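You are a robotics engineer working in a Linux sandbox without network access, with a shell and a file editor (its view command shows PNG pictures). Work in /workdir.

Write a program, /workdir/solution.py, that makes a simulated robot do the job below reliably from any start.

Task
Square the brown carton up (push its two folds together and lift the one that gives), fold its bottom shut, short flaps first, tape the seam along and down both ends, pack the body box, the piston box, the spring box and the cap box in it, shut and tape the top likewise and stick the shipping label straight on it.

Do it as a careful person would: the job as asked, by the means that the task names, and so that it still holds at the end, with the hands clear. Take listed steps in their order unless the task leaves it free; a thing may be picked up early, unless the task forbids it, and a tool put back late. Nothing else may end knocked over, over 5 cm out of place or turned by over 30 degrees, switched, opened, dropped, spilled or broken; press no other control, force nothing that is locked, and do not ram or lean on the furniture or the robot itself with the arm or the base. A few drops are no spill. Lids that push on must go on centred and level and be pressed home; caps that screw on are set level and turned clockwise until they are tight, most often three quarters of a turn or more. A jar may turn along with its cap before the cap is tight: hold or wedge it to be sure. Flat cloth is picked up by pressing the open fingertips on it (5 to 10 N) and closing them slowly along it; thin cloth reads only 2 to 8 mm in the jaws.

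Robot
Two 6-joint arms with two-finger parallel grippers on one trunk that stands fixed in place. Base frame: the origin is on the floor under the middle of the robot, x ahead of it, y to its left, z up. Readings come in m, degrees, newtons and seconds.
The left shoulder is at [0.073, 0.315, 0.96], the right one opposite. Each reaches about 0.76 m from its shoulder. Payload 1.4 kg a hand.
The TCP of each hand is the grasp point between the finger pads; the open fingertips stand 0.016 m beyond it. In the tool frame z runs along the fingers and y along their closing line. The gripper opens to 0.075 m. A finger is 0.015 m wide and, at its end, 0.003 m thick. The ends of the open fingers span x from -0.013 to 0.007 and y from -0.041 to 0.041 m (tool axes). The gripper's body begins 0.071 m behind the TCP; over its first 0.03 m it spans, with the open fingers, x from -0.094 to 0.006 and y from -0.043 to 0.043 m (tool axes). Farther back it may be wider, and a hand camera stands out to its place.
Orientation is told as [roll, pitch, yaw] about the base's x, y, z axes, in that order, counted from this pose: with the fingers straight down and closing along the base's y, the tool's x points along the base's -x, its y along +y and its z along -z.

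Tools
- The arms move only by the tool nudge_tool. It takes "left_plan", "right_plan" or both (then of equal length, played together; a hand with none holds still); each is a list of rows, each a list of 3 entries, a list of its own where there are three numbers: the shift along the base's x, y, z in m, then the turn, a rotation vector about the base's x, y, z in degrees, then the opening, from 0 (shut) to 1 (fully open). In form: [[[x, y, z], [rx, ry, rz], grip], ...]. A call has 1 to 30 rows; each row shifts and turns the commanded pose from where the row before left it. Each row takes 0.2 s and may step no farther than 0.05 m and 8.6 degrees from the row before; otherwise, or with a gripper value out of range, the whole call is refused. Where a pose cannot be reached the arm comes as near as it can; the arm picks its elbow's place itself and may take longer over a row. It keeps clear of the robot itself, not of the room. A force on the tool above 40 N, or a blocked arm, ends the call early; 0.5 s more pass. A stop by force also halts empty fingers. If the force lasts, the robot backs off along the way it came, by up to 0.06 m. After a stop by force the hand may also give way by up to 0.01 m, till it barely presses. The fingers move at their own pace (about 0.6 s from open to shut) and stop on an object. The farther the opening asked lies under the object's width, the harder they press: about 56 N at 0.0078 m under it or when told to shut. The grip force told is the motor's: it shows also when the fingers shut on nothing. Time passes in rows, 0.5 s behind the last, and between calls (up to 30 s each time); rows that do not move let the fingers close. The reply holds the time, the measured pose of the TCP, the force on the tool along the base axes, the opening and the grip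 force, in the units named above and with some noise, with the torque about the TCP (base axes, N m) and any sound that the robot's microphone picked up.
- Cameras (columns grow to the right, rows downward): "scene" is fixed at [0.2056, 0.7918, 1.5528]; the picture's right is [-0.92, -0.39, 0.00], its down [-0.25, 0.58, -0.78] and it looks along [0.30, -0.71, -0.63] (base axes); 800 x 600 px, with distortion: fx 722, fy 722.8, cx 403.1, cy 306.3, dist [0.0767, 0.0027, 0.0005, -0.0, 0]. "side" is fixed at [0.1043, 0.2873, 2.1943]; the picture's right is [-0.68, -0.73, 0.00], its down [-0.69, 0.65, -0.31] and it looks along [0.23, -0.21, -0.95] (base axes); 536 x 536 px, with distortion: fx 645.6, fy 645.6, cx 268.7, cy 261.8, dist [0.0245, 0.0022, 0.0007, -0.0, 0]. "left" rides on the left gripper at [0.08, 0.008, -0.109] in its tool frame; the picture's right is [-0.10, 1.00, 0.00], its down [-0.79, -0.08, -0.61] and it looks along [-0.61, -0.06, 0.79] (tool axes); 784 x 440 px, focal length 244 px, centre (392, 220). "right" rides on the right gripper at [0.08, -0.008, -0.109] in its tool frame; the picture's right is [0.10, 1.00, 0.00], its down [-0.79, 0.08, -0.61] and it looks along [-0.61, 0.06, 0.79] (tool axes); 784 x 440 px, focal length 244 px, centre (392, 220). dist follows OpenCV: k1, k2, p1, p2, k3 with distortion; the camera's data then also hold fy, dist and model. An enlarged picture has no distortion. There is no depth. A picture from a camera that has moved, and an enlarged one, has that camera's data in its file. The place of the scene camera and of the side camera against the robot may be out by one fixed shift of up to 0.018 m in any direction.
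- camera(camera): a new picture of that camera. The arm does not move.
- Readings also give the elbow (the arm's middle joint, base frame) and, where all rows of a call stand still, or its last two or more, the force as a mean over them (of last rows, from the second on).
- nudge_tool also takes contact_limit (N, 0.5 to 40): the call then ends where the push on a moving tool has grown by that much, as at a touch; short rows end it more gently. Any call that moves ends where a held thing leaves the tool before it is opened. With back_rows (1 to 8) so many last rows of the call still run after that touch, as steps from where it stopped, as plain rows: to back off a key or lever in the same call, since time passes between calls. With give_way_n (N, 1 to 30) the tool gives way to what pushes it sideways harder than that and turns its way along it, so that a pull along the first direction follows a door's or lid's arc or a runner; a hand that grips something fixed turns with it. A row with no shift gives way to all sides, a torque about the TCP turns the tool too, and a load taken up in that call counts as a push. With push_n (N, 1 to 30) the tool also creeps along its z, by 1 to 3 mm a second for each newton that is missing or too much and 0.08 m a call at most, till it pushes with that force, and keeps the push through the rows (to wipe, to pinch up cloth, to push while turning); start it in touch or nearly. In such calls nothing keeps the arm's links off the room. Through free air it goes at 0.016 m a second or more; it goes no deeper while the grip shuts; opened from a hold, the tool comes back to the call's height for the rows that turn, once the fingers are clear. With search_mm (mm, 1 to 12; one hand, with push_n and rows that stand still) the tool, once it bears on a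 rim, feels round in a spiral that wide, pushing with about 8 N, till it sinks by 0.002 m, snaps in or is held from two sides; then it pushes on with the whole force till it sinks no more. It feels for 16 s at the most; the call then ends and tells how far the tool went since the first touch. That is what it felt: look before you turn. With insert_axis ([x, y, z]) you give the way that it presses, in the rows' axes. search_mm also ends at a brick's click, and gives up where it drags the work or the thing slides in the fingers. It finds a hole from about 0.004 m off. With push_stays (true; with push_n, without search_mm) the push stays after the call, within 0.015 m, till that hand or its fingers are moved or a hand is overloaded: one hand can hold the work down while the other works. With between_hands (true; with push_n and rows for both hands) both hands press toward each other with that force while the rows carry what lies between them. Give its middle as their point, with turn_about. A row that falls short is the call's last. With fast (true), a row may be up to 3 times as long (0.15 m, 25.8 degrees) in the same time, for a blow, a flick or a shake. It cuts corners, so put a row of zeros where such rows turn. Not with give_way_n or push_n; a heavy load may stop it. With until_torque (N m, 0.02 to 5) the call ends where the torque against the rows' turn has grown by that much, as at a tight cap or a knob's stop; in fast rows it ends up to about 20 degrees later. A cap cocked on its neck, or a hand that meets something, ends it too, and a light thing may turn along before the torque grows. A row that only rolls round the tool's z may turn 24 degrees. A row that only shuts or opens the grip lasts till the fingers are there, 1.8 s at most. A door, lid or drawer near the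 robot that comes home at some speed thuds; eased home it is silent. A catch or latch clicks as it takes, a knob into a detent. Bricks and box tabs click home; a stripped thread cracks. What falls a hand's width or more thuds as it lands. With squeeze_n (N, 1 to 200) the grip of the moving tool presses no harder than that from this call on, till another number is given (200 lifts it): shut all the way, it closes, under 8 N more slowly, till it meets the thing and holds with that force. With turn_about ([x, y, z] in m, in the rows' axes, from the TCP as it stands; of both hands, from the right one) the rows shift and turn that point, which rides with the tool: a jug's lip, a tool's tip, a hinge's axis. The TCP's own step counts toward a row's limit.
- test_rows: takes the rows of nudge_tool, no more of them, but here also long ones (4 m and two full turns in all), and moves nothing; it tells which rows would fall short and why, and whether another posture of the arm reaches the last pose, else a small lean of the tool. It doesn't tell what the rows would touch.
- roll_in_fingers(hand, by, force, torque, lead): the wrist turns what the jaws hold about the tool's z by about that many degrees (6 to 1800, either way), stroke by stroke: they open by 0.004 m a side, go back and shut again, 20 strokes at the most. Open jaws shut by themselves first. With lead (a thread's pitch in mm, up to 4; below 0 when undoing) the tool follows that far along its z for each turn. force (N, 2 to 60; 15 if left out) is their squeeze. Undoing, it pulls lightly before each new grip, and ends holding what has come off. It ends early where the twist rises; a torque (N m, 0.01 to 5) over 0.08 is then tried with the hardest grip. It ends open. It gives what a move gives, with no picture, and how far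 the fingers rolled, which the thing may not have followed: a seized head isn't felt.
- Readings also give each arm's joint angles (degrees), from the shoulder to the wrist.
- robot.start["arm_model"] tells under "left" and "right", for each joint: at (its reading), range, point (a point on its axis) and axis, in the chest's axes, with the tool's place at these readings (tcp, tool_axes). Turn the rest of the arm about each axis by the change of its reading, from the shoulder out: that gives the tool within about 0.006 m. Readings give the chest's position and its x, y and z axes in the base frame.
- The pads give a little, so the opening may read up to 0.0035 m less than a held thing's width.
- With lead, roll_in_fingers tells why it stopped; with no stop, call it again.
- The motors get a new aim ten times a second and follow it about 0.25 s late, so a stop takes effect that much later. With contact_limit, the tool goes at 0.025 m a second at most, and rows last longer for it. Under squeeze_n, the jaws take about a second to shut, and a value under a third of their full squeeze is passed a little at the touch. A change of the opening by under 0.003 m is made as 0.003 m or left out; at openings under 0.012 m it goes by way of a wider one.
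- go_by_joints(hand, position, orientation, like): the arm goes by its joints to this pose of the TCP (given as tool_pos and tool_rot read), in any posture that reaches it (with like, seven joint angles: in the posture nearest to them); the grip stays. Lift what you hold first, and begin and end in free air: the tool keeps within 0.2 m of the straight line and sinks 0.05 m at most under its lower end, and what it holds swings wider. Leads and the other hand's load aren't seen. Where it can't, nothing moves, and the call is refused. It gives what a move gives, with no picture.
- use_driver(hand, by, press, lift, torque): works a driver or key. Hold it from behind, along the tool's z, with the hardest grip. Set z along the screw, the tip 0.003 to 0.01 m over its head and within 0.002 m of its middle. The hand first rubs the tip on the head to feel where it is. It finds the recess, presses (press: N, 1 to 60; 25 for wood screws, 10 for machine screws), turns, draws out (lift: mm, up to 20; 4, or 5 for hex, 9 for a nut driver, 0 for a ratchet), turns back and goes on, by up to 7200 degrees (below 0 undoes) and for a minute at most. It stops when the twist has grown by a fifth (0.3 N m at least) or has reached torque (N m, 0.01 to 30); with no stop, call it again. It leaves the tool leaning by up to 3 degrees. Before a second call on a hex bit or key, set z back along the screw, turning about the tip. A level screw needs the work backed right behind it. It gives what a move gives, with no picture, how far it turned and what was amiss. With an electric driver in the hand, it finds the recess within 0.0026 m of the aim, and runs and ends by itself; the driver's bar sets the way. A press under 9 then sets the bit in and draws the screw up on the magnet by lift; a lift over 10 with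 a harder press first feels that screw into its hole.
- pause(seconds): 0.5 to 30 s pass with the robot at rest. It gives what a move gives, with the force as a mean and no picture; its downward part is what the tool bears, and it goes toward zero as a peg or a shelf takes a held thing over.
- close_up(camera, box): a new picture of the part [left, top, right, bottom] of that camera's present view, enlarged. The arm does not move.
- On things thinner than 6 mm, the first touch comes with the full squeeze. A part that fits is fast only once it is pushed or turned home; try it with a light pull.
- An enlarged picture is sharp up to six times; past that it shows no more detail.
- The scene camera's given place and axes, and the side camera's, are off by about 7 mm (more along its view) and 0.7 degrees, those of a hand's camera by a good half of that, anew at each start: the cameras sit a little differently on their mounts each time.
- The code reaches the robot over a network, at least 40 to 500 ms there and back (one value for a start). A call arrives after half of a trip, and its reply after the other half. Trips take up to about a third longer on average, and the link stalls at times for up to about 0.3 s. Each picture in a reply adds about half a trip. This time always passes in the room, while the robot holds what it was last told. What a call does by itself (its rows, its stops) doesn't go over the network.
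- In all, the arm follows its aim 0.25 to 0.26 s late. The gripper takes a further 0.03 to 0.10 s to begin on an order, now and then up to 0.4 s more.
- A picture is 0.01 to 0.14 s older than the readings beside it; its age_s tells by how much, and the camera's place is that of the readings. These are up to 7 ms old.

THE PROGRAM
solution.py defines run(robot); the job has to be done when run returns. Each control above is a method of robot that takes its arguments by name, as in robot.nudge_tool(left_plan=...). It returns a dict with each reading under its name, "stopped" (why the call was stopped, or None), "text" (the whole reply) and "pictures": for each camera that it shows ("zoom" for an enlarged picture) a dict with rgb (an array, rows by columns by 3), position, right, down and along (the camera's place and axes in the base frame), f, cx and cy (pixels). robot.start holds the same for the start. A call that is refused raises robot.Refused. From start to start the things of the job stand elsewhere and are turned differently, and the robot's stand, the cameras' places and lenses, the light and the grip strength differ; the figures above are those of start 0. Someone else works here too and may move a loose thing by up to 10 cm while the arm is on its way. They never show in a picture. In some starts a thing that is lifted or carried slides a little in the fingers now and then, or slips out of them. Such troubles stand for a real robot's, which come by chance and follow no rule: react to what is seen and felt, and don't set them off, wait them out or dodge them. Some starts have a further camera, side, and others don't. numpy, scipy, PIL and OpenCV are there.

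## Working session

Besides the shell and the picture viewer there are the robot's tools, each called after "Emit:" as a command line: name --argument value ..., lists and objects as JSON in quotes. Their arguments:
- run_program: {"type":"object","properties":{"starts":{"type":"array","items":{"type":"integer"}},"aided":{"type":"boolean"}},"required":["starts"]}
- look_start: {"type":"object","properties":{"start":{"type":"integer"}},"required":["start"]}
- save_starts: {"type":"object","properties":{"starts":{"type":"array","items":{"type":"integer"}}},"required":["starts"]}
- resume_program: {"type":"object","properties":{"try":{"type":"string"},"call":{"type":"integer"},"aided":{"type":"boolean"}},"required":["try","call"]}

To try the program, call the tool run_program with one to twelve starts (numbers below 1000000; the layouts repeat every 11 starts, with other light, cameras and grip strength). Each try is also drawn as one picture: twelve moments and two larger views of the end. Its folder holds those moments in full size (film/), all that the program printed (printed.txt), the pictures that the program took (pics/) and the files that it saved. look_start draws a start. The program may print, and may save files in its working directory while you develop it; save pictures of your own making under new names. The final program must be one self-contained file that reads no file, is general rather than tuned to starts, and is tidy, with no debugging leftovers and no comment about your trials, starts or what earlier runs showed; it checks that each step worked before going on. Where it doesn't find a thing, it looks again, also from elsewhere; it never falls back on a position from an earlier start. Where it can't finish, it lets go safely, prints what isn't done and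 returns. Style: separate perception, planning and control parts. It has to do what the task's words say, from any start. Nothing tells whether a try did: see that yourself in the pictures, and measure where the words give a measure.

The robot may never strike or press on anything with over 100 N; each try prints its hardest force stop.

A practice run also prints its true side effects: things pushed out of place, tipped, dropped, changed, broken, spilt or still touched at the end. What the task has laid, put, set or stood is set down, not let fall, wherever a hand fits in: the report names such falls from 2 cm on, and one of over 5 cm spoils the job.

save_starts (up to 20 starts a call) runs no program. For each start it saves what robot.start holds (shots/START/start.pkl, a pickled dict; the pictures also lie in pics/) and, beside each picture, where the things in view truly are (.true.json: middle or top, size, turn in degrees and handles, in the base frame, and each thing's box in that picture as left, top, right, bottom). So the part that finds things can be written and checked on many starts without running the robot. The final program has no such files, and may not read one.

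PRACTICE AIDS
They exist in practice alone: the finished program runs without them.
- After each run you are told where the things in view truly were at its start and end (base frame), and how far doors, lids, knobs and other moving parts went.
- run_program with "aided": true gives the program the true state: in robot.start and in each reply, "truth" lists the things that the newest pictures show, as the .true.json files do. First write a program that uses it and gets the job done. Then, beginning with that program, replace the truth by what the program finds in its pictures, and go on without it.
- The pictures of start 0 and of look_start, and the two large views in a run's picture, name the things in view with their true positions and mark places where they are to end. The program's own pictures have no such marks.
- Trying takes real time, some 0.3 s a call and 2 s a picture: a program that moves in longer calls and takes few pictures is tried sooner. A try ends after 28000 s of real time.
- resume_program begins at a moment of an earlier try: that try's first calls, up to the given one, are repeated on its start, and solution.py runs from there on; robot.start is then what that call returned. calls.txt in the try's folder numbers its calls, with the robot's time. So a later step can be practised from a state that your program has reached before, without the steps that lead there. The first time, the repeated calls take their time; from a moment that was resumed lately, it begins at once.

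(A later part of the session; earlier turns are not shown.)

```bash
cd /workdir; sed -n 420,834p src/steps.py
```

```text
        `steady` holds the pose and the force of the other hand if that stays; it takes up the push."""
        arms, first = self.arms, min(plan.first[hand] for hand in hands)
        fold = fold or first - 8
        shift, strength, axis, higher = np.zeros(3), 0.9, plan.rim.R @ plan.AXIS, dict.fromkeys(hands, 0.0)
        for _ in range(40):
            goal = min(fold + 12, plan.last)
            keys = {hand: (plan.hand(hand, goal, 0, plan.radius(goal) + higher[hand]).shifted(shift),
                           strength * np.clip((goal - first) / 20, 0, 1) * plan.push(hand, (fold + goal) / 2)) for hand in hands}
            if steady:
                push = axis @ keys[hands[0]][1]
                keys[OTHER[hands[0]]] = steady[0], steady[1] - push * axis - 0.6 * max(0.0, abs(push) - 4) * Z
            arms.move(**keys, hold=15 if strength > 2 else 0)
            if steady:
                shift = axis * (axis @ (arms.touch(OTHER[hands[0]]) - steady[0] * FINGERTIP))
            reached = {hand: plan.reached(hand, arms.touch(hand) - shift) for hand in hands}
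            higher = {hand: np.clip(0.8 * higher[hand] + 0.6 * reached[hand][1], -0.008, 0.012) for hand in hands}
            fold = np.mean([reached[hand][0] for hand in hands])
            strength = np.clip(strength + 0.018 * (goal - fold), 0.5, 2.7)
            if strength > 2.6: spy(arms)  #DEV
            log('        goal', goal, 'fold', fold, 'shift', round(1000 * (shift @ axis)), 'strength', strength, 'low', [round(1000 * r[1]) for r in reached.values()])  #DEV
            if (fold > goal + 18 or max(abs(low) for _, low in reached.values()) > 0.02) and not DRY:
                raise Failed('the fingers slip off the flap')
            if fold > plan.last - 5:
                return
        raise Failed('a flap does not fold')

    def fold_short_flaps(self):
        arms, world = self.arms, self.world
        last = 143 if rim_of(world.carton)[1] < 0 else 138
        if world.opening < 80:
            raise Failed('the carton is not square')
        plan = self.reach_flaps(ShortFolding, last)
        self.maybe = self.with_flaps(X, (30, 30), (75, 75))
        self.bend(plan, list(SIDE))
        for k in range(HOLDS):
            if k:
                self.bend(plan, list(SIDE), fold=78)
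            arms.wait(3)
            arms.move(*([plan.hand(hand, fold) for fold in np.linspace(last, 68, 5)[1:]] for hand in SIDE), step=0.006)
        world.flaps.update({upper_flap(world.carton, way): last - SPRING_BACK for way in (X, -X)})
        self.withdraw(left=0.02 * Z, right=0.02 * Z)
        self.find('carton')

    def with_flaps(self, axis, *pairs):
        """States of the carton with the left and right upper flaps along this axis of the rim at these folds."""
        world = self.world
        flaps = [upper_flap(world.carton, side_way(rim_of(world.carton)[0], axis, hand)) for hand in SIDE]
        return [(world.carton, world.opening, {**world.flaps, **dict(zip(flaps, pair))}) for pair in pairs]

    def crease(self, flap):
        arms, world = self.arms, self.world

        def go():
            plan = Creasing.plan(world, flap)
            hand = plan.hand_name
            arms.travel(world.room(), **{OTHER[hand]: REST[OTHER[hand]], hand: plan.hand(0, 0.06)}, grips={hand: FLAP_GRIP})
            return plan

        plan = self.close_in('carton', go, 0.007)
        hand, plan.carton, self.maybe = plan.hand_name, world.carton, self.with_flaps(Y, (0, 25))
        arms.move(**{hand: plan.hand(0)}, step=0.015)
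        arms.settle(hand, within=0.002)
        arms.set_grip(**{hand: 0})
        arms.point[hand] = plan.hand(30).inv() * (rim_of(world.carton)[0] * (0.03 * side_way(rim_of(world.carton)[0], Y, 'right')))
        arms.move(**{hand: [(plan.hand(fold), -8 * Z) for fold in np.linspace(0, plan.LAST, 6)]}, turn=3)
        for more in (4, 8, 12):
            log('   creased', plan.fold(arms.pose(hand)))  #DEV
            if plan.fold(arms.pose(hand)) < plan.LAST:
                arms.move(**{hand: (plan.hand(plan.LAST + more), -8 * Z)}, turn=2)
        spy(arms)  #DEV
        arms.wait(6)
        arms.move(**{hand: [(plan.hand(40), -4 * Z), plan.hand(28)]}, turn=3)
        arms.point[hand], world.flaps[flap] = FINGERTIP, 28
        arms.set_grip(**{hand: FLAP_GRIP})
        arms.move(**{hand: plan.hand(28, 0.06)}, step=0.02)
        arms.travel(world.room(), **{hand: REST[hand]})
        self.find('carton')

    def fold_long_flaps(self):
        arms, world = self.arms, self.world
        plan = self.reach_flaps(LongFolding, 90, left=LongFolding.BRACE)
        flaps = {hand: upper_flap(world.carton, plan.way(hand)) for hand in SIDE}
        self.maybe = self.with_flaps(Y, (0, 20), (0, 50), (50, 50), (90, 90))
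        self.bend(plan, ['right'], (plan.hand('left', plan.first['left'] + 8, 0, plan.BRACE), NO_FORCE))
        world.flaps[flaps['right']] = 90
        inward = -plan.rim.R @ plan.way('right')
        arms.push(left=NO_FORCE, right=-8 * Z)
        hook = arms.pose('right')
        hook = hook.shifted((FULL_OPENING - plan.HOOK) / 2 * np.sign(hook.R[:, 1] @ inward) * hook.R[:, 1])
        arms.move((arms.pose('left'), -4 * inward), (hook, 4 * inward - 8 * Z), {'right': plan.HOOK / FULL_OPENING}, step=0.005)
        arms.move(arms.pose('left').shifted(0.006 * inward), (arms.pose('right'), -9 * Z), step=0.012)
        self.eyes.follow('carton')
        plan.rim = rim_of(world.carton)[0]
        arms.move(plan.hand('left', plan.first['left'], 0.006), step=0.012)
        self.bend(plan, ['left'], (arms.pose('right'), -9 * Z))
        arms.push(left=-9 * Z, right=-9 * Z)
        world.flaps[flaps['left']] = 90
        self.eyes.follow('carton')
        plan.rim = rim_of(world.carton)[0]
        arms.wait(12)
        arms.move(left=[plan.hand('left', fold, 0.004) for fold in (70, 50, 30)], step=0.015)
        world.flaps[flaps['left']] = 48
        self.eyes.follow('carton')
        plan.rim = rim_of(world.carton)[0]
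        self.withdraw(left=plan.rim.R @ (0.02 * plan.way('left') + 0.015 * Z))
        arms.travel(world.room(), left=plan.seam_hand(40, 0.012)[0].shifted(0.015 * Z), grips={'left': SEAM_OPENING / FULL_OPENING})
        extra = {}
        for fold in np.linspace(40, 90, 6):
            pose, push = plan.seam_hand(fold)
            arms.steer({'left': (pose, 6.0 * push * max(0, fold - 52) / 38)}, extra, 4.0)
        self.seam_hold = plan.seam_hand(90)[0]
        arms.move(left=(self.seam_hold, -15 * Z))
        world.flaps.update({upper_flap(world.carton, way): 90 for way in (X, -X, Y, -Y)})
        arms.push(right=NO_FORCE)
        arms.move(right=arms.pose('right').shifted(0.008 * Z - 0.012 * inward))
        self.withdraw(right=0.035 * Z - 0.02 * inward)
        self.eyes.follow('carton')

    def hold_seam(self):
        """Press on flaps that are shut already."""
        arms, world = self.arms, self.world

        def go():
            pose = LongFolding.plan(world, 90)[0].seam_hand(90)[0]
            arms.travel(world.room(), left=pose.shifted(0.04 * Z), grips={'left': SEAM_OPENING / FULL_OPENING})
            return pose

        self.seam_hold = self.close_in('carton', go, 0.008)
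        arms.move(left=[self.seam_hold.shifted(0.004 * Z), (self.seam_hold, -15 * Z)], step=0.012)

    # Packing

    def take_goods(self, name, grasp):
        arms, world = self.arms, self.world
        self.close_in(name, lambda: arms.travel(world.room(), left=(world.goods[name] * grasp).shifted(0.05 * Z), grips={'left': GOODS_WIDE / FULL_OPENING}), 0.012)
        hand = world.goods[name] * grasp
        arms.move(left=[hand.shifted(0.04 * Z), hand], step=0.015)
        arms.settle('left', within=0.002)
        arms.set_grip(left=0)
        if not 0.04 < arms.width('left') < 0.054 and not DRY:
            raise Failed('the %s is not in the hand' % name)
        self.taken, self.patch = (name, world.goods.pop(name), grasp), self.eyes.patch('left', name, grasp.inv())
        arms.held['left'], arms.load['left'] = placed(grasp.inv(), GOODS_SPHERES), (grasp.inv().p, GOODS_WEIGHT)
        arms.move(left=hand.shifted(0.055 * Z), step=0.015)
        self.check_goods()

    def slid(self):
        """Whether the held box no longer lies in the fingers as it was taken."""
        name, _, grasp = self.taken
        patch = self.eyes.patch('left', name, grasp.inv())
        log('   held', _N[0], name, (patch & self.patch).sum() / max(1, (patch | self.patch).sum()), self.patch.sum(), T.get(name, {}).get('tilt'))  #DEV
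        return (patch & self.patch).sum() < 0.6 * (patch | self.patch).sum()

    def check_goods(self):
        if self.slid():
            raise Failed('the box has slid in the fingers')

    def leave_goods(self, hand, sink, opening):
        """From this pose, lower the held box on to what is under it and let go."""
        arms = self.arms
        arms.settle('left', within=0.002)
        if arms.pose('left').p[2] > hand.p[2] + 0.012 and not DRY:
            raise Failed('the box does not go down')
        arms.load['left'] = None
        arms.move(left=hand.shifted(-sink * Z), step=0.005)
        arms.move(grips={'left': opening / FULL_OPENING}, hold=3, squeeze_n=200)
        arms.held['left'] = self.taken = None

    def return_goods(self, name, place, grasp):
        """Put the held box back. One that hangs from the fingers is set on its far end and laid flat from there."""
        arms, hand, ahead = self.arms, place * grasp, -np.sign(grasp.p[1]) * place.R[:, 1]
        if self.slid():
            arms.held['left'] = np.vstack([arms.held['left'], [(*(arms.pose('left').R[2] * -depth), 0.025) for depth in (0.03, 0.06)]])
            arms.travel(self.world.room(), left=hand.shifted(0.04 * ahead + 0.09 * Z))
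            arms.move(left=hand.shifted(0.04 * ahead + 0.055 * Z), step=0.015)
            arms.move(left=[hand.shifted(0.025 * ahead + 0.04 * Z), hand.shifted(0.008 * ahead + 0.02 * Z)], step=0.005, squeeze_n=8)
        else:
            arms.travel(self.world.room(), left=hand.shifted(0.055 * Z))
        arms.move(left=hand.shifted(0.008 * Z), step=0.006)
        self.leave_goods(hand.shifted(0.008 * Z), 0.009, FULL_OPENING)
        arms.move(left=hand.shifted(0.05 * Z))
        self.world.goods[name] = place
        self.find(name)

    def pack(self, name, quarter):
        arms, world = self.arms, self.world
        if world.holds(name):
            return
        self.find('carton')
        plan, _ = Packing.plan(world, name, quarter)
        facing, mark = plan_goods_grasp(world, name, plan.hold)
        if mark < 0.2:
            place, grasp = plan_goods_turn(world, name, plan.hold)
            self.take_goods(name, grasp)
            arms.move(left=(place * grasp).shifted(0.055 * Z), step=0.02)
            self.taken = name, place, grasp
            self.check_goods()
            arms.move(left=(place * grasp).shifted(0.008 * Z), step=0.02)
            self.leave_goods(arms.goal['left'][0], 0.009, GOODS_WIDE)
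            arms.move(left=(place * grasp).shifted(0.05 * Z))
            world.goods[name] = place
            self.find(name)
            facing, mark = plan_goods_grasp(world, name, plan.hold)
        self.take_goods(name, goods_grasp(facing, *plan.hold))
        way = [plan.box(share) * plan.grasp for share in np.linspace(0, 1, 7)]
        arms.travel(world.room(), left=way[0].shifted(0.01 * Z))
        before = world.carton
        self.eyes.follow('carton')
        if before.gap(world.carton)[0] > 0.01:
            raise Failed('the carton has moved')
        try:
            arms.move(left=way[:2], step=0.015)
            arms.settle('left', within=0.002)
            self.check_goods()
            arms.move(left=way[2:], step=0.012)
            self.check_goods()
            self.leave_goods(way[-1], plan.HOVER + 0.002, GOODS_NARROW)
        except Failed:
            arms.move(left=[pose for pose in way[::-1] if pose.p[2] > arms.pose('left').p[2]] + [way[0].shifted(0.01 * Z)], step=0.02)
            raise
        world.goods[name] = plan.rest
        arms.move(left=way[:0:-1], step=0.02)
        self.eyes.follow(name)
        self.eyes.follow('carton')

    def pack_all(self):
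        self.arms.travel(self.world.room(), right=REST['right'])
        names = sorted(GOODS, key=lambda name: np.linalg.norm(self.world.goods[name].p - arm_base('left')))
        for name, quarter in zip(names, itertools.product((1, -1), repeat=2)):
            self.attempt(self.pack, name, quarter, tries=4)
        self.world.goods = {}

    # Taping

    def roll(self, plan, *stations, step=0.006, **keys):
        """Lead the roller through stations (place, height, force in the rim's axes). Gives its miss at the last one."""
        way = [(plan.hand(place, height), plan.rim.R @ force) for place, height, force in stations]
        self.arms.move(right=way, step=step, **keys)
        place = plan.rim.inv() * self.arms.tip('right')
        miss = place - plan.shift - (stations[-1][0], 0, stations[-1][1])
        plan.shift[1] = np.clip(plan.shift[1] - 0.6 * place[1], -0.01, 0.01)
        log('        roller', 1000 * place, 'shift', 1000 * plan.shift)  #DEV
        if np.linalg.norm(miss) > 0.02 and not DRY:
            raise Failed('the roller has left its way')
        return miss

    def tape_far_end(self, plan):
        """Roll the tape up the far end and on to the top. The roller takes the corner lightly, or it would jump."""
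        arms, wall, top, foot = self.arms, -plan.END, plan.TOP, -plan.DROP
        arms.travel(self.world.room(), right=plan.hand(wall - 0.025, foot + 0.03))
        arms.move(right=plan.hand(wall - 0.012, foot), step=0.015)
        arms.settle('right', within=0.002)
        hold, force = arms.goal['left']
        self.roll(plan, (wall, foot, 2 * X))
        arms.heard('rip')
        for press in (4.5, 6.0):
            plan.shift[0] += self.roll(plan, (wall, foot, press * X), (wall, -0.015, press * X), left=(hold, force - 2 * plan.rim.R[:, 0]))[0]
            if arms.heard('rip') or DRY:
                break
            self.roll(plan, (wall, foot, X))
        else:
            raise Failed('the tape does not take')
        self.roll(plan, (wall, -0.015, 1.5 * X), left=(hold, force))
        self.roll(plan, (wall - 0.002, -0.003, NO_FORCE), (wall, top + 0.003, NO_FORCE), (wall + 0.01, top + 0.008, NO_FORCE), (wall + 0.022, top + 0.006, NO_FORCE))
        arms.settle('right', within=0.002)
        if self.roll(plan, (wall + 0.024, top, -2.5 * Z))[0] < -0.008:
            raise Failed('the roller is not on the top')
        plan.shift[2] += self.roll(plan, (wall + 0.027, top, -5 * Z), (-0.05, top, -6.5 * Z))[2]

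    def tape_near_end(self, plan):
        """Take the roller round the near corner, roll the tape down that end and tip the blade into it."""
        arms, wall, top, foot = self.arms, plan.END, plan.TOP, -plan.DROP
        hold, force = arms.goal['left']
        plan.shift[2] += self.roll(plan, (wall - 0.024, top, -Z))[2]
        self.roll(plan, (wall - 0.01, top + 0.004, -0.5 * Z), (wall + 0.004, top, NO_FORCE), (wall + 0.009, -0.004, NO_FORCE), (wall + 0.009, -0.022, NO_FORCE))
        arms.settle('right', within=0.002)
        plan.shift[0] += self.roll(plan, (wall, -0.022, -2 * X))[0]
        self.roll(plan, (wall, -0.023, -4.5 * X), (wall, -0.04, -4.5 * X), left=(hold, force + 2 * plan.rim.R[:, 0]))
        self.roll(plan, (wall, foot, -4.5 * X))
        arms.heard('snap')
        for tilt in (46, 40, 34, 28):
            arms.move(right=(plan.hand(wall + 0.0004 * (46 - tilt), foot, tilt), -4.5 * plan.rim.R[:, 0]), turn=3)
            log('        tilt', tilt, 1000 * (plan.rim.inv() * arms.tip('right')))  #DEV
            if arms.heard('snap') or DRY:
                break
        else:
            raise Failed('the tape is not cut')
        arms.push(left=force, right=NO_FORCE)
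        arms.move(right=[plan.hand(wall + 0.03, foot, tilt), plan.hand(wall + 0.035, top + 0.025, tilt)], step=0.015)

    def tape_seam(self):
        arms, world = self.arms, self.world
        self.take_gun(self.taping_grasp)
        plan, _ = Taping.plan(world, self.gun_in_hand.inv(), self.seam_hold)
        arms.point['right'] = self.gun_in_hand * ROLLER
        self.tape_far_end(plan)
        arms.push(left=-2 * Z)
        lifted = arms.pose('left').shifted(0.03 * Z)
        arms.move(left=[lifted, plan.steady.shifted(0.03 * Z), plan.steady.shifted(0.004 * Z), (plan.steady, -14 * Z)], grips={'left': 0}, step=0.02)
        for place, press in ((0.0, 6.5), (0.05, 6.0), (plan.END - 0.024, 5.0)):
            self.roll(plan, (place, plan.TOP, -press * Z))
        self.tape_near_end(plan)
        arms.point['right'] = FINGERTIP
        arms.push(left=-1 * Z)
        arms.move(left=arms.pose('left').shifted(0.05 * Z))
        self.put_gun(self.stand)
        self.find('carton', *self.with_flaps(Y, (50, 50)))
        self.watch()  #DEV
        if self.long_folds()['left'][1] < 75:
            raise Failed('the tape does not hold')

    # The label

    def take_label(self, plan):
        arms, gap = self.arms, plan.GAP
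        arms.move(right=[plan.taking(-0.02, -0.005, gap), plan.taking(0, -0.007, gap)], step=0.008)
        arms.settle('right')
        tab = [plan.TAB * (Y - rot(X, -slope) @ Y)[1:] for slope in (0.4 * plan.pitches[0], 0.8 * plan.pitches[0], plan.pitches[0])]
        arms.move(right=[plan.taking(*place, gap) for place in tab[:2]], step=0.004)
        arms.move(right=plan.taking(*tab[2]), grips={'right': 0}, step=0.005, hold=3)
        arms.move(right=[plan.taking(0.015, 0.07), plan.taking(0.02, 0.11)], step=0.008)
        arms.held['right'] = np.array([(x, 0, z, 0.02) for x in (-0.02, 0.02) for z in (0.04, 0.07, 0.1)])

    def lay_label(self, plan):
        arms, hanging = self.arms, plan.pitches[1] + 14
        arms.travel(self.world.room(), right=plan.laying(hanging, 0.04))
        arms.move(right=plan.laying(hanging, 0.012), step=0.01)
        arms.settle('right')
        arms.held['right'] = None
        arms.move(right=[plan.laying(slope) for slope in np.linspace(hanging, 0, 6)], step=0.004)
        arms.travel(self.world.room(), left=plan.rub(-0.03, plan.PIN + 0.015, 0.03))
        arms.move(left=[plan.rub(0, plan.PIN, 0.012), plan.rub(0, plan.PIN, 0.003), (plan.rub(0, plan.PIN), -6 * Z)], step=0.008, hold=3)
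        freed = plan.laying(0, 0, 0.014)
        arms.move(right=freed, grips={'right': 0.014 / FULL_OPENING}, hold=3)
        arms.move(right=freed.shifted(plan.goal.R @ vec(0, -0.035, -0.004)), step=0.003)
        arms.move(right=arms.goal['right'][0].shifted(plan.goal.R @ vec(0.03, -0.01, 0.015)))
        arms.travel(self.world.room(), right=REST['right'])

    def press_label(self, plan):
        """Press the label on spot by spot; rubbing would drag the carton along."""
        arms = self.arms
        arms.push(left=NO_FORCE)
        arms.move(left=arms.pose('left').shifted(0.01 * Z))
        for side in (1, -1):
            spots = [(0.02 * side, side * y) for y in np.linspace(0.0475, -0.0475, 6)]
            for spot in spots:
                arms.move(left=[plan.rub(*spot, 0.008), plan.rub(*spot), (plan.rub(*spot), -5 * Z), (plan.rub(*spot), -5 * Z), plan.rub(*spot, 0.008)], step=0.012)
        self.withdraw(left=0.04 * Z)

    def stick_label(self):
        world = self.world

        def go():
            plan = Labelling.plan(world, rim_of(world.carton)[0].shifted(CARD * Z))
            self.arms.travel(world.room(), REST['left'], plan.taking(-0.025, 0.02, plan.GAP), {'left': 0, 'right': plan.GAP / FULL_OPENING})
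            return plan

        plan = self.close_in('label', go, 0.008)
        plan.label = world.label
        log('   label goal', plan.goal.p, heading(plan.goal.R[:, 0]))  #DEV
        self.take_label(plan)
        self.lay_label(plan)
        self.press_label(plan)
        self.look_label()  #DEV

    # The whole job

    def long_folds(self):
        """For each hand, the upper long flap on its side and that flap's fold."""
        world = self.world
        flaps = {hand: upper_flap(world.carton, side_way(rim_of(world.carton)[0], Y, hand)) for hand in SIDE}
        return {hand: (flap, world.flaps.get(flap, 0.0)) for hand, flap in flaps.items()}

    def seal(self):
        (_, left), (flap, right) = self.long_folds().values()
        if flap[1] > 0 and right < 15:
            self.crease(flap)
            self.mark('creased')  #DEV
        if min(left, right) < 75:
            self.fold_long_flaps()
        else:
            self.maybe = self.with_flaps(Y, (50, 50))
            self.hold_seam()
        self.mark('long%d' % flap[1])  #DEV
        self.tape_seam()

    def shut_end(self, end):
        self.attempt(self.fold_short_flaps)
        self.mark('short%d' % end)  #DEV
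        self.attempt(self.bring, *Taping.place(self.world, self.taping_grasp, end))
        self.mark('turned%d' % end)  #DEV
        self.attempt(self.seal, tries=4)

    def turn_over(self):
        self.attempt(lambda: self.world.standing() and self.tip_over(), tries=4)
        self.mark('over')  #DEV
        self.attempt(self.bring, *work_place(self.world, 1))

    def steps(self):
        return [('survey', self.survey), ('gun', self.turn_gun_round), ('square', lambda: self.attempt(self.square_up, tries=6)),
                ('up', lambda: self.attempt(self.bring, *work_place(self.world, -1))),
                ('bottom', lambda: self.shut_end(-1)), ('placed', self.turn_over), ('packed', self.pack_all), ('top', lambda: self.shut_end(1)),
                ('label', self.stick_label), ('home', self.put_gun_back), ('rest', lambda: self.arms.travel(self.world.room(), **REST))]

    def mark(self, name):  #DEV
        CP[0](name)  #DEV

    def look_label(self):  #DEV
        self.arms.picture('side'); t = T['shipping label']; log('   label', t.get('centre'), t.get('yaw'), t.get('tilt'), t.get('foot_top_z'))  #DEV
        zoom(self.arms, 'scene', np.array(t['centre']), 0.1, 'z%03d' % _N[0])  #DEV

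    def watch(self, name=None):  #DEV
        arms = self.arms; t = T.get('red tape gun', {'centre': Z}); g = arms.pose('right') * self.gun_in_hand  #DEV
        zoom(arms, 'scene', self.world.carton * BODY_MIDDLE + 0.07 * Z, 0.17, 'z%03d' % _N[0])  #DEV
```

```bash
cd /workdir; sed -n 1,420p src/plan.py
```

```text
# ---------------------------------------------------------------------------
# Planning: where the hands go for each step
# ---------------------------------------------------------------------------

NATURAL = [(-15, 80), (-55, 55), (-110, 110)]


def natural(hand, point, lean, swing, roll):
    """Tool axes at a place: leaning out along the arm, swung to its left, and rolled."""
    return rot(Z, heading(point - arm_base(hand))) @ rot(Y, -lean) @ rot(X, swing) @ TOOL_DOWN @ rot(Z, roll)


REST = {hand: Pose((0.3, 0.36 * side, 1.03), aim(-15 * side, 30)) for hand, side in SIDE.items()}
LOOKOUTS = [REST] + [{**REST, hand: Pose((0.33, 0.08 * side, 1.05), aim(-25 * side, 25))} for hand, side in SIDE.items()]
UNKNOWN_ROOM = Room(TRUNK + [Box(Pose((0.6, 0, TABLE_Z)), (0.4, 1.0, 0.12))])


def touching(point, axes, tip=FINGERTIP):
    """The tool's pose with these axes that brings a point of the tool to a place."""
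    return Pose(point - axes @ tip, axes)


def pressing(point, axes, way, opening=0.0):
    """The tool's pose with these axes whose fingertips touch a face at this point, going this way into it."""
    local = way @ axes
    corner = vec(0.0005 + 0.0065 * math.tanh(8 * local[0]), 0.003 * math.tanh(8 * local[1]), 0)
    return touching(point - abs(local[1]) * opening / 2 * way, axes, FINGERTIP + corner)


def pad_of(axes, way):
    """The end of the open hand's finger pad that faces this way."""
    return FINGERTIP - np.sign(way @ axes[:, 1]) * FULL_OPENING / 2 * Y


def outline(boxes, spacing=0.03):
    """Small spheres along the long edges of flat blocks, to test them for room."""
    points = []
    for box in boxes:
        a, b = (np.linspace(-half, half, int(2 * half / spacing) + 2) for half in box.half[:2])
        points += [box.frame * vec(x, y, 0) for x in a for y in b if x in a[[0, -1]] or y in b[[0, -1]]]
    return np.column_stack([points, np.full(len(points), CARD / 2)])


def placed(pose, spheres):
    return np.column_stack([pose * spheres[:, :3], spheres[:, 3]])


BLANK_MIDDLE = vec(WIDTH / 2, 0, 0.004)
BLANK_RIM = outline([Box(Pose(BLANK_MIDDLE), ((LENGTH + WIDTH) / 2, DEPTH / 2 + FLAP, 0))], 0.025)
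OUTER_TIP = FINGERTIP - (0, FULL_OPENING / 2, 0)


def flat_pose(x, y, yaw):
    """The pose of a flat blank with its middle here."""
    return Pose((x, y, TABLE_Z + CARD / 2), rot(Z, yaw)) * Pose(-BLANK_MIDDLE * (1, 1, 0))


class Squaring:
    """The left hand pins the bottom layer by the ledge of its flap; the right pushes the far fold in and lifts it."""

    BOUNDS = [(-0.02, 0.015), (26, 29), (-6, 6), (-0.034, -0.022), (-10, 40), (-10, 45), (0, 42), (-30, 25)]
    LEDGE, STEEP = -DEPTH / 2 - FLAP, 18

    def __init__(self, carton, ledge, lean, twist, along, *lift):
        self.carton, self.ledge, self.along, self.floor = carton, ledge, along, 0.0
        self.first_lean, self.lean, self.twist, self.lift = self.STEEP, lean, twist, lift

    def pin(self, inward, height, lean=None):
        """The left hand, so far inside the ledge's edge and so high over the table. It starts steep, and leans out of the rising flap's way."""
        return self.carton * touching(vec(self.ledge, self.LEDGE + inward, height - CARD / 2), rot(X, lean or self.first_lean) @ aim(0, self.twist))

    def pin_force(self, lean):
        return self.carton.R @ vec(0, lean / 6, -15)

    def fold(self, opening, shift=(0, 0, 0)):
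        """The right hand at the fold when the carton stands this far open."""
        first_lean, last_lean, roll, turn = self.lift
        share, angle = min(opening, 90) / 90, math.radians(opening)
        axes = rot(Y, 14 + roll * min(opening, 110) / 90) @ rot(X, first_lean + share * (last_lean - first_lean)) @ aim(90 + share * turn)
        corner = vec(LENGTH / 2 + WIDTH * math.cos(angle), self.along, CARD / 2 + WIDTH * math.sin(angle))
        below = 0.009 + 0.012 * min(1, opening / 40)
        beside = 0.002 + 0.004 * math.sin(angle) + below * max(0.0, -math.cos(angle)) / math.sin(max(angle, 1))
        return self.carton * touching(corner + (beside, 0, self.floor - below) + np.array(shift), axes, OUTER_TIP)

    def ease(self, clutter, room):
        shapes = {'right': OPEN_HAND}
        marks = [ease(room, self.pin(0.004, 0.004, self.lean), self.fold(opening), shapes) for opening in (45, 90, 146)]
        return blend(marks + [ease(room, self.pin(-0.02, 0.004), self.fold(2, (0.014, 0, 0)), shapes, clutter)])

    @classmethod
    def plan(cls, world):
        clutter, room = Room(world.clutter()), Room([TABLE] + world.clutter())
        values, mark = best(lambda *values: cls(world.carton, *values).ease(clutter, room), cls.BOUNDS, enough=0.4)
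        log('   plan square', values, mark)  #DEV
        plan = cls(world.carton, *values)
        plan.first_lean = plan.STEEP if world.opening < 20 else plan.lean
        return plan


def gun_spheres():
    handle = [(*(HANDLE + (x, 0, 0)), 0.018) for x in (-0.05, -0.025, 0, 0.025, 0.05)]
    roll = [(*(ROLL + 0.028 * level(angle)), GUN_HEIGHT) for angle in range(0, 360, 45)]
    nose = [(*(ROLLER + share * (ROLL - ROLLER) + (0, 0, z)), 0.015) for share in (0, 0.2, 0.4) for z in (-0.014, 0.014)]
    return np.array(handle + roll + nose)


GUN_SPHERES = gun_spheres()
GUN_GRIP = 0.7


def gun_grasp(facing, lean, along):
    """The tool in the gun's axes, across the handle. `facing` is 1 with the camera toward the nose, -1 toward the butt."""
    fingers = rot(Y, -lean) @ -Z
    return Pose((along, HANDLE[1], 0.002), axes_zx(fingers, facing * X))


def lying_gun(x, y, yaw, height=0.0):
    return Pose((x, y, TABLE_Z + GUN_HEIGHT + height), rot(Z, yaw))


GUN_GRASPS = {-1: [(10, 45), (-0.085, -0.062)], 1: [(-3, 16), (-0.072, -0.056)]}


def gun_ease(world, gun, grasp):
    """How well the right hand can take or leave the gun here, from above."""
    clutter = Room(world.clutter(gun=False) + (world.carton_boxes() if world.opening > 10 else []))
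    shapes = {'right': hand_spheres(GUN_GRIP * FULL_OPENING)}
    hand = gun * grasp
    marks = [ease(clutter, right=hand, shapes=shapes, fingers=clutter), ease(clutter, right=hand.shifted(0.06 * Z), shapes=shapes)]
    if gun is not world.gun_home:
        marks += [(clutter.gap(placed(gun, GUN_SPHERES)) - 0.004) / 0.015, (gun.p[0] - world.edge - 0.045) / 0.03]
    return blend(marks)


def plan_gun_stand(world):
    """Where the gun waits with its nose toward the robot, out of the way, and how the hand holds it for taping."""
    home = world.gun_home.p

    def score(x, y, yaw, *grasp):
        gun = lying_gun(x, y, yaw)
        intrusion = max((gun * (HANDLE - (0.06, 0, 0)))[1] + 0.011, (gun * ROLL)[1] + 0.04) - home[1]
        return blend([gun_ease(world, gun, gun_grasp(1, *grasp)), 0.55]) - 10 * intrusion - 3 * (x - world.edge) + 0.02 * grasp[0]

    values, mark = best(score, [(world.edge + 0.05, world.edge + 0.15), (home[1] - 0.05, home[1] + 0.03), (155, 190)] + GUN_GRASPS[1])
    log('   plan stand', values, mark, gun_ease(world, lying_gun(*values[:3]), gun_grasp(1, *values[3:])), values[:2] - (world.edge, home[1]))  #DEV
    return lying_gun(*values[:3]), gun_grasp(1, *values[3:])


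def plan_gun_turn(world, taping_grasp):
    """A place on the bench where the hand can hold the gun either way round, and the grasp that reaches its home."""
    height = 0.012 if world.opening < 10 else 0.0

    def score(x, y, yaw, *values):
        gun, grasp = lying_gun(x, y, yaw, height), gun_grasp(-1, *values)
        marks = [gun_ease(world, gun, grasp), gun_ease(world, gun, taping_grasp), gun_ease(world, world.gun_home, grasp)]
        if height:
            inside = (LENGTH + WIDTH) / 2 - 0.03, DEPTH / 2 + FLAP - 0.03
            marks += list((inside - np.abs(world.carton.inv() * (gun * ROLL) - BLANK_MIDDLE)[:2]) / 0.03)
        return blend(marks)

    place = [(world.edge + 0.05, world.edge + 0.3), (world.gun_home.p[1] - 0.03, world.tray.p[1] - 0.15)]
    values, mark = max((best(score, place + [yaws] + GUN_GRASPS[-1], 20, 1) for yaws in ((60, 150), (-110, -15))), key=lambda option: option[1])
    log('   plan turn', values, mark)  #DEV
    return lying_gun(*values[:3], height), gun_grasp(-1, *values[3:])


OVERBENT = outline([box for name, box in carton_boxes(Pose(), 148, {}).items() if 'left' in name])


FLAP_GRIP = 0.55
FLAP_HAND = hand_spheres(FLAP_GRIP * FULL_OPENING)


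def flap_grasp(flap, end, facing, along, slant, depth):
    """The tool that holds a flap by its faces, so far from its middle and so deep from its free edge."""
    return flap.frame * touching(vec(along, end * (FLAP / 2 - depth), 0), axes_zy(rot(Z, slant) @ (-end * Y), facing * Z))


def plan_blank(world):
    """Where the flat blank has to lie for both hands to get at it and open it; far enough out for a hand to take it by a flap afterwards."""
    clutter, room = Room(world.clutter()), Room([TABLE] + world.clutter())
    now = world.carton * BLANK_MIDDLE

    def score(x, y, yaw, *hands):
        carton = flat_pose(x, y, yaw)
        squaring = Squaring(carton, *hands)
        marks = [(clutter.gap(placed(carton, BLANK_RIM)) - 0.004) / 0.012, clutter.gap(placed(carton, OVERBENT)) / 0.012,
                 (squaring.pin(-0.03, 0).p[0] - world.edge - 0.015) / 0.02]
        moved = math.hypot(x - now[0], y - now[1]) + 0.003 * abs(wrap(yaw - heading(world.carton.R[:, 0])))
        return blend(marks + [squaring.ease(clutter, room), 0.7]) - moved - 14 * max(0.0, 0.53 - x)

    middle = (world.tray.p + world.gun_home.p) / 2
    bounds = [(world.edge + 0.14, world.edge + 0.3), (middle[1] - 0.06, middle[1] + 0.04), (-110, -70)] + Squaring.BOUNDS
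    values, mark = best(score, bounds, enough=0.4)
    log('   plan blank', values, mark)  #DEV
    return flat_pose(*values[:3])


class Dragging:
    """Both hands press on the flat blank with their fingertips and slide it over the table."""

    BOUNDS = [(-180, 180), (-0.1, 0.1), (-0.06, 0.06)] + 2 * NATURAL
    TOP = 0.010

    def __init__(self, start, goal, bearing, x, y, *turns):
        self.start, self.goal = (pose * Pose(BLANK_MIDDLE) for pose in (start, goal))
        self.spot = level(bearing) * (0.15, 0.10, 0)
        self.bulge, self.turns = vec(x, y, 0), {'left': turns[:3], 'right': turns[3:]}

    def middle(self, share):
        return self.start.toward(self.goal, share).shifted(math.sin(math.pi * share) * self.bulge)

    def hand(self, hand, share, off=0.0):
        point = self.middle(share) * (SIDE[hand] * self.spot)
        point[2] = TABLE_Z + self.TOP + off
        return pressing(point, natural(hand, point, *self.turns[hand]), -Z)

    @classmethod
    def plan(cls, world, goal):
        clutter, room = Room(world.clutter()), Room([TABLE] + world.clutter())
        shares = np.linspace(0, 1, 3 + int(world.carton.gap(goal)[1] / 20))
        rim = BLANK_RIM - (*BLANK_MIDDLE, 0)

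        def score(*values):
            plan = cls(world.carton, goal, *values)
            hands = [[plan.hand(hand, share) for hand in SIDE] for share in shares]
            marks = [ease(room, *pair, fingers=clutter) for pair in hands] + [(pose.p[0] - world.edge - 0.01) / 0.02 for pair in hands for pose in pair]
            marks += [clutter.gap(placed(plan.middle(share), rim)) / 0.01 for share in np.linspace(0, 1, 2 * len(shares))[1:-1]]
            lean = sum(math.hypot(*turns[:2]) for turns in plan.turns.values())
            return blend(marks + [1.0]) + 4 * np.linalg.norm(plan.spot) - 3 * np.abs(plan.bulge).sum() - 0.004 * lean

        values, mark = best(score, cls.BOUNDS, enough=0.6)
        log('   plan drag', values.round(2), mark)  #DEV
        return cls(world.carton, goal, *values)


BODY_MIDDLE = vec(0, 0, (CARD + WIDTH) / 2)


def standing_pose(x, y, seam, end):
    """The pose of the square carton with this end (bottom -1, top 1) up, its left wall toward the heading `seam`."""
    axes = axes_zx(cross(-level(seam), end * Z), -level(seam))
    return Pose((x, y, TABLE_Z + DEPTH / 2 + (CARD if end > 0 else FLAP)), axes) * Pose(-BODY_MIDDLE)


def rim_of(carton):
    """Axes in the middle of the standing carton's upper rim, x along the seam toward the left wall, z up; and which end is up."""
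    end = 1 if carton.R[2, 1] > 0 else -1
    return Pose(carton * (BODY_MIDDLE + end * DEPTH / 2 * Y), axes_zx(end * carton.R[:, 1], -carton.R[:, 0])), end


BULK = np.array([(*BODY_MIDDLE + (x * LENGTH / 2, y * (DEPTH / 2 + FLAP), z * WIDTH / 2), CARD)
                 for x, y, z in itertools.product(np.linspace(-1, 1, 7), repeat=3) if sorted(np.abs((x, y, z)))[1] == 1])


def resting_marks(world, clutter, carton):
    """How well the square carton keeps off other things and the table's edge."""
    bulk = placed(carton, BULK)
    overhang = 0.0 if abs(carton.R[2, 1]) > 0.7 else 0.06
    return [(clutter.gap(bulk) - 0.018) / 0.02, (bulk[:, 0].min() + overhang - world.edge - 0.01) / 0.02]


def flap_face(rim, outward, fold, radius, along):
    """A point on the outside of the upper flap that lies this way from the rim's middle, and the way into the flap there."""
    short = abs(outward[0]) > 0.5
    hinge = outward * (LENGTH if short else WIDTH) / 2 - SHORT_INSET * short * Z + along * (Y if short else X)
    angle = math.radians(fold)
    normal = math.cos(angle) * outward + math.sin(angle) * Z
    return rim * (hinge + radius * (math.cos(angle) * Z - math.sin(angle) * outward) + CARD * normal), -rim.R @ normal


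def upper_flap(carton, outward):
    """The name of the upper flap that lies this way from the rim's middle."""
    rim, end = rim_of(carton)
    way = carton.R.T @ rim.R @ outward
    return ('right' if way[0] > 0.5 else 'left' if way[0] < -0.5 else 'back' if way[2] > 0 else 'front'), end


def side_way(rim, axis, hand):
    """The way along this axis of the rim that leads to this hand's side."""
    return axis * SIDE[hand] * np.sign(rim.R[1] @ axis)


def rooms_with(world, states):
    """The room with the carton in it, for each of these changes to the upper flaps."""
    base = Room([TABLE] + world.clutter())
    return [base.plus(carton_boxes(world.carton, 90, {**world.flaps, **{upper_flap(world.carton, way): fold for way, fold in state}}).values())
            for state in states]


def body_box(world):
    """The block round the square carton with its flaps, in axes at the middle of its body."""
    low, high = (DEPTH / 2 + (CARD if world.flaps.get(('front', end), 0) > 70 else FLAP) for end in (-1, 1))
    return Box(Pose((0, (high - low) / 2, 0)), (LENGTH / 2 + CARD, (high + low) / 2, WIDTH / 2 + CARD))


class Turning:
    """The way of the carton through the air from one pose to another."""

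    BOUNDS = [(-0.1, 0.1), (-0.14, 0.12), (0.0, 0.13), (-40, 40)]
    CLEAR = 0.03

    def __init__(self, start, goal, x, y, z, swerve):
        self.ends = [pose * BODY_MIDDLE for pose in (start, goal)]
        up = start.R @ goal.R[2]
        self.axes, self.tip = start.R, unit(cross(up, Z) + 1e-9) * math.degrees(math.acos(min(1.0, up[2])))
        self.yaw = heading((goal.R @ (from_rotvec(self.tip) @ start.R).T)[:, 0])
        self.bulge, self.swerve = vec(x, y, z), swerve

    def body(self, share, lift=None):
        arch, tipped = math.sin(math.pi * share), share * share * (3 - 2 * share)
        place = self.ends[0] + share * (self.ends[1] - self.ends[0]) + arch * self.bulge + (self.CLEAR if lift is None else lift) * Z
        return Pose(place, rot(Z, share * self.yaw + arch * self.swerve) @ from_rotvec(tipped * self.tip) @ self.axes)

    def marks(self, room, box):
        """How well the carton keeps clear of the room on its way, and how direct that is."""
        corners = np.column_stack([np.vstack([box.corners(), (box.corners() + box.corners()[::-1] * (1, -1, -1)) / 2]), np.zeros(16)])
        marks = [(room.gap(placed(self.body(share), corners)) - 0.012) / 0.015 for share in (0.17, 0.33, 0.5, 0.67, 0.83)]
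        return marks + [1.2], np.abs(self.bulge).sum() + 0.002 * abs(self.swerve)


class FlapCarrying(Turning):
    """One hand holds the carton by a flap at one end."""

    GRASP = [(-0.045, 0.045), (-60, 60), (0.018, 0.034)]

    def __init__(self, start, goal, hand, grasp, *way):
        super().__init__(start, goal, *(way or (0, 0, 0, 0)))
        self.hand_name, self.goal, self.grasp = hand, goal, Pose(-BODY_MIDDLE) * grasp

    def hand(self, share, lift=None, off=0.0):
        return (self.body(share, lift) * self.grasp).backed(off)

    @classmethod
    def plan(cls, world, goal, end, turns=(0, 180), slack=()):
        """The way to a pose, which may be turned by one of these angles, and shifted and turned within the slack."""
        room, clutter, box = Room([TABLE] + world.clutter()), Room(world.clutter()), body_box(world)
        passed = room if cls.CLEAR > 0.01 else clutter
        boxes = carton_boxes(Pose(), world.opening, world.flaps)
        walls = [wall for wall in wall_frames(90) if abs(world.flaps.get((wall, end), 0)) < 25]
        if world.slack() > 1 and not world.standing():
            walls.remove('right')  # held by that one, the carton would sag back toward flat
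        card = {wall: Room([part.moved(Pose(-BODY_MIDDLE)) for name, part in boxes.items() if name != (wall, end)]) for wall in walls}

        def way(turn, hand, wall, facing, *values):
            x, y, more = values[7:] or (0, 0, 0)
            place = Pose(goal * BODY_MIDDLE + (x, y, 0), rot(Z, turn + more) @ goal.R) * Pose(-BODY_MIDDLE)
            return cls(world.carton, place, hand, flap_grasp(boxes[wall, end], end, facing, *values[:3]), *values[3:7])

        def judge(turn, hand, wall, facing, *values):
            plan = way(turn, hand, wall, facing, *values)
            stages, marks, detour = [(0, 0, 0.05), (0, 0), (1,), (1, 0, 0.05)], [1.2], 0.0
            if len(values) > 3:
                stages, (marks, detour) = stages + [(0.25,), (0.5,), (0.75,)], plan.marks(passed, box)
            if len(values) > 7:
                marks += resting_marks(world, clutter, plan.goal)
            marks += [(card[wall].gap(placed(plan.grasp.backed(off), FLAP_HAND)) - 0.005) / 0.012 for off in (0, 0.025)]
            marks += [ease(room, **{hand: plan.hand(*stage)}, shapes={hand: FLAP_HAND}, fingers=room) for stage in stages]
            return blend(marks), detour + 0.002 * abs(plan.yaw) + 2 * abs(values[0]) + 0.002 * abs(values[1]) + 25 * max(0.0, 0.028 - values[2])

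        def score(*values):
            return np.subtract(*judge(*values))

        kinds, bounds = list(itertools.product(turns, SIDE, walls, (1, -1))), cls.GRASP + cls.BOUNDS + list(slack)
        grasps = [(along, slant, 0.028) for along in (-0.03, 0, 0.03) for slant in range(-60, 61, 20)]
        rough = {kind: max((score(*kind, *grasp), grasp) for grasp in grasps) for kind in kinds}
        options = []
        for kind in sorted(kinds, key=rough.get, reverse=True)[:7]:
            guess = np.r_[rough[kind][1], np.mean(bounds[3:], axis=1)]
            options.append((kind, *best(lambda *values: score(*kind, *values), bounds, 24, 1, near=guess)))
            top = max(option[2] for option in options)
            if top > 0.1 or (top < -1.2 and len(options) > 2):
                break
        kind, values, _ = max(options, key=lambda option: option[2])
        log('   plan flap carry', values.round(3), kind, judge(*kind, *values)[0])  #DEV
        return way(*kind, *values), judge(*kind, *values)[0]


class FlapSliding(FlapCarrying):
    """The carton stays on the table. Once packed, it is too heavy for a flap's crease."""

    BOUNDS = [(-0.05, 0.05), (-0.05, 0.05), (0.0, 1e-4), (-10, 10)]
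    CLEAR = 0.001


class Tipping:
    """Each hand presses one finger pad on a long wall, near the upper corner of the near end, and they lift it.
    The carton swivels between the pads, rolls over the far edge of its flaps and comes to lie on its far end."""

    PIVOT, REACH = vec(-0.08, 0, 0.024), WIDTH / 2 + CARD / 2
    STRUT = vec(LENGTH / 2 + CARD, 0, -DEPTH / 2 - FLAP) - PIVOT
    CREST = math.degrees(math.atan2(STRUT[0], -STRUT[2]))
    SHAPES = {hand: OPEN_HAND for hand in SIDE}
    BOUNDS = 2 * [(35, 60), (-25, 25), (-50, 20), (-20, 60)] + [(-0.06, 0.1), (-0.06, 0.1), (-35, 10)]
    HANDY = 0.57, 0.0, -42

    def __init__(self, world, *values):
        self.turns, self.move = np.reshape(values[:8], (2, 4)), np.array(values[8:])
        along = world.carton.R[:, 0] * np.sign(world.carton.R[0, 0])
        self.start = Pose(world.carton * BODY_MIDDLE, rot(Z, heading(along))) * Pose(self.PIVOT)
        self.carton = self.start.inv() * world.carton
        self.box = body_box(world).moved(self.carton * Pose(BODY_MIDDLE))

    def body(self, tilt, lift=0.0):
        """The axes at the pivot, y toward the left hand, when the carton is tilted so far."""
        x, y, yaw = min(1.0, tilt / self.CREST) * self.move
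        strut, turn = rot(Y, tilt) @ self.STRUT, rot(Z, yaw) @ self.start.R
        place = vec(*self.start.p[:2] + (x, y), TABLE_Z - strut[2] + lift) + max(0.0, -strut[0]) * turn[:, 0]
        return Pose(place, turn @ rot(Y, tilt))

    def hands(self, tilt, lift=0.0, off=0.0):
        """Both hands, so far off the walls, and the way from the right one to the left."""
        body, poses = self.body(tilt, lift), []
        for side, (slant, twist, first, more) in zip(SIDE.values(), self.turns):
            axes = rot(Y, first + tilt / 90 * more - tilt) @ rot(X, -side * slant) @ TOOL_DOWN @ rot(Z, twist)
            poses.append(body * touching(side * (self.REACH + off) * Y, axes, pad_of(axes, -side * Y)))
        return *poses, body.R[:, 1]
```

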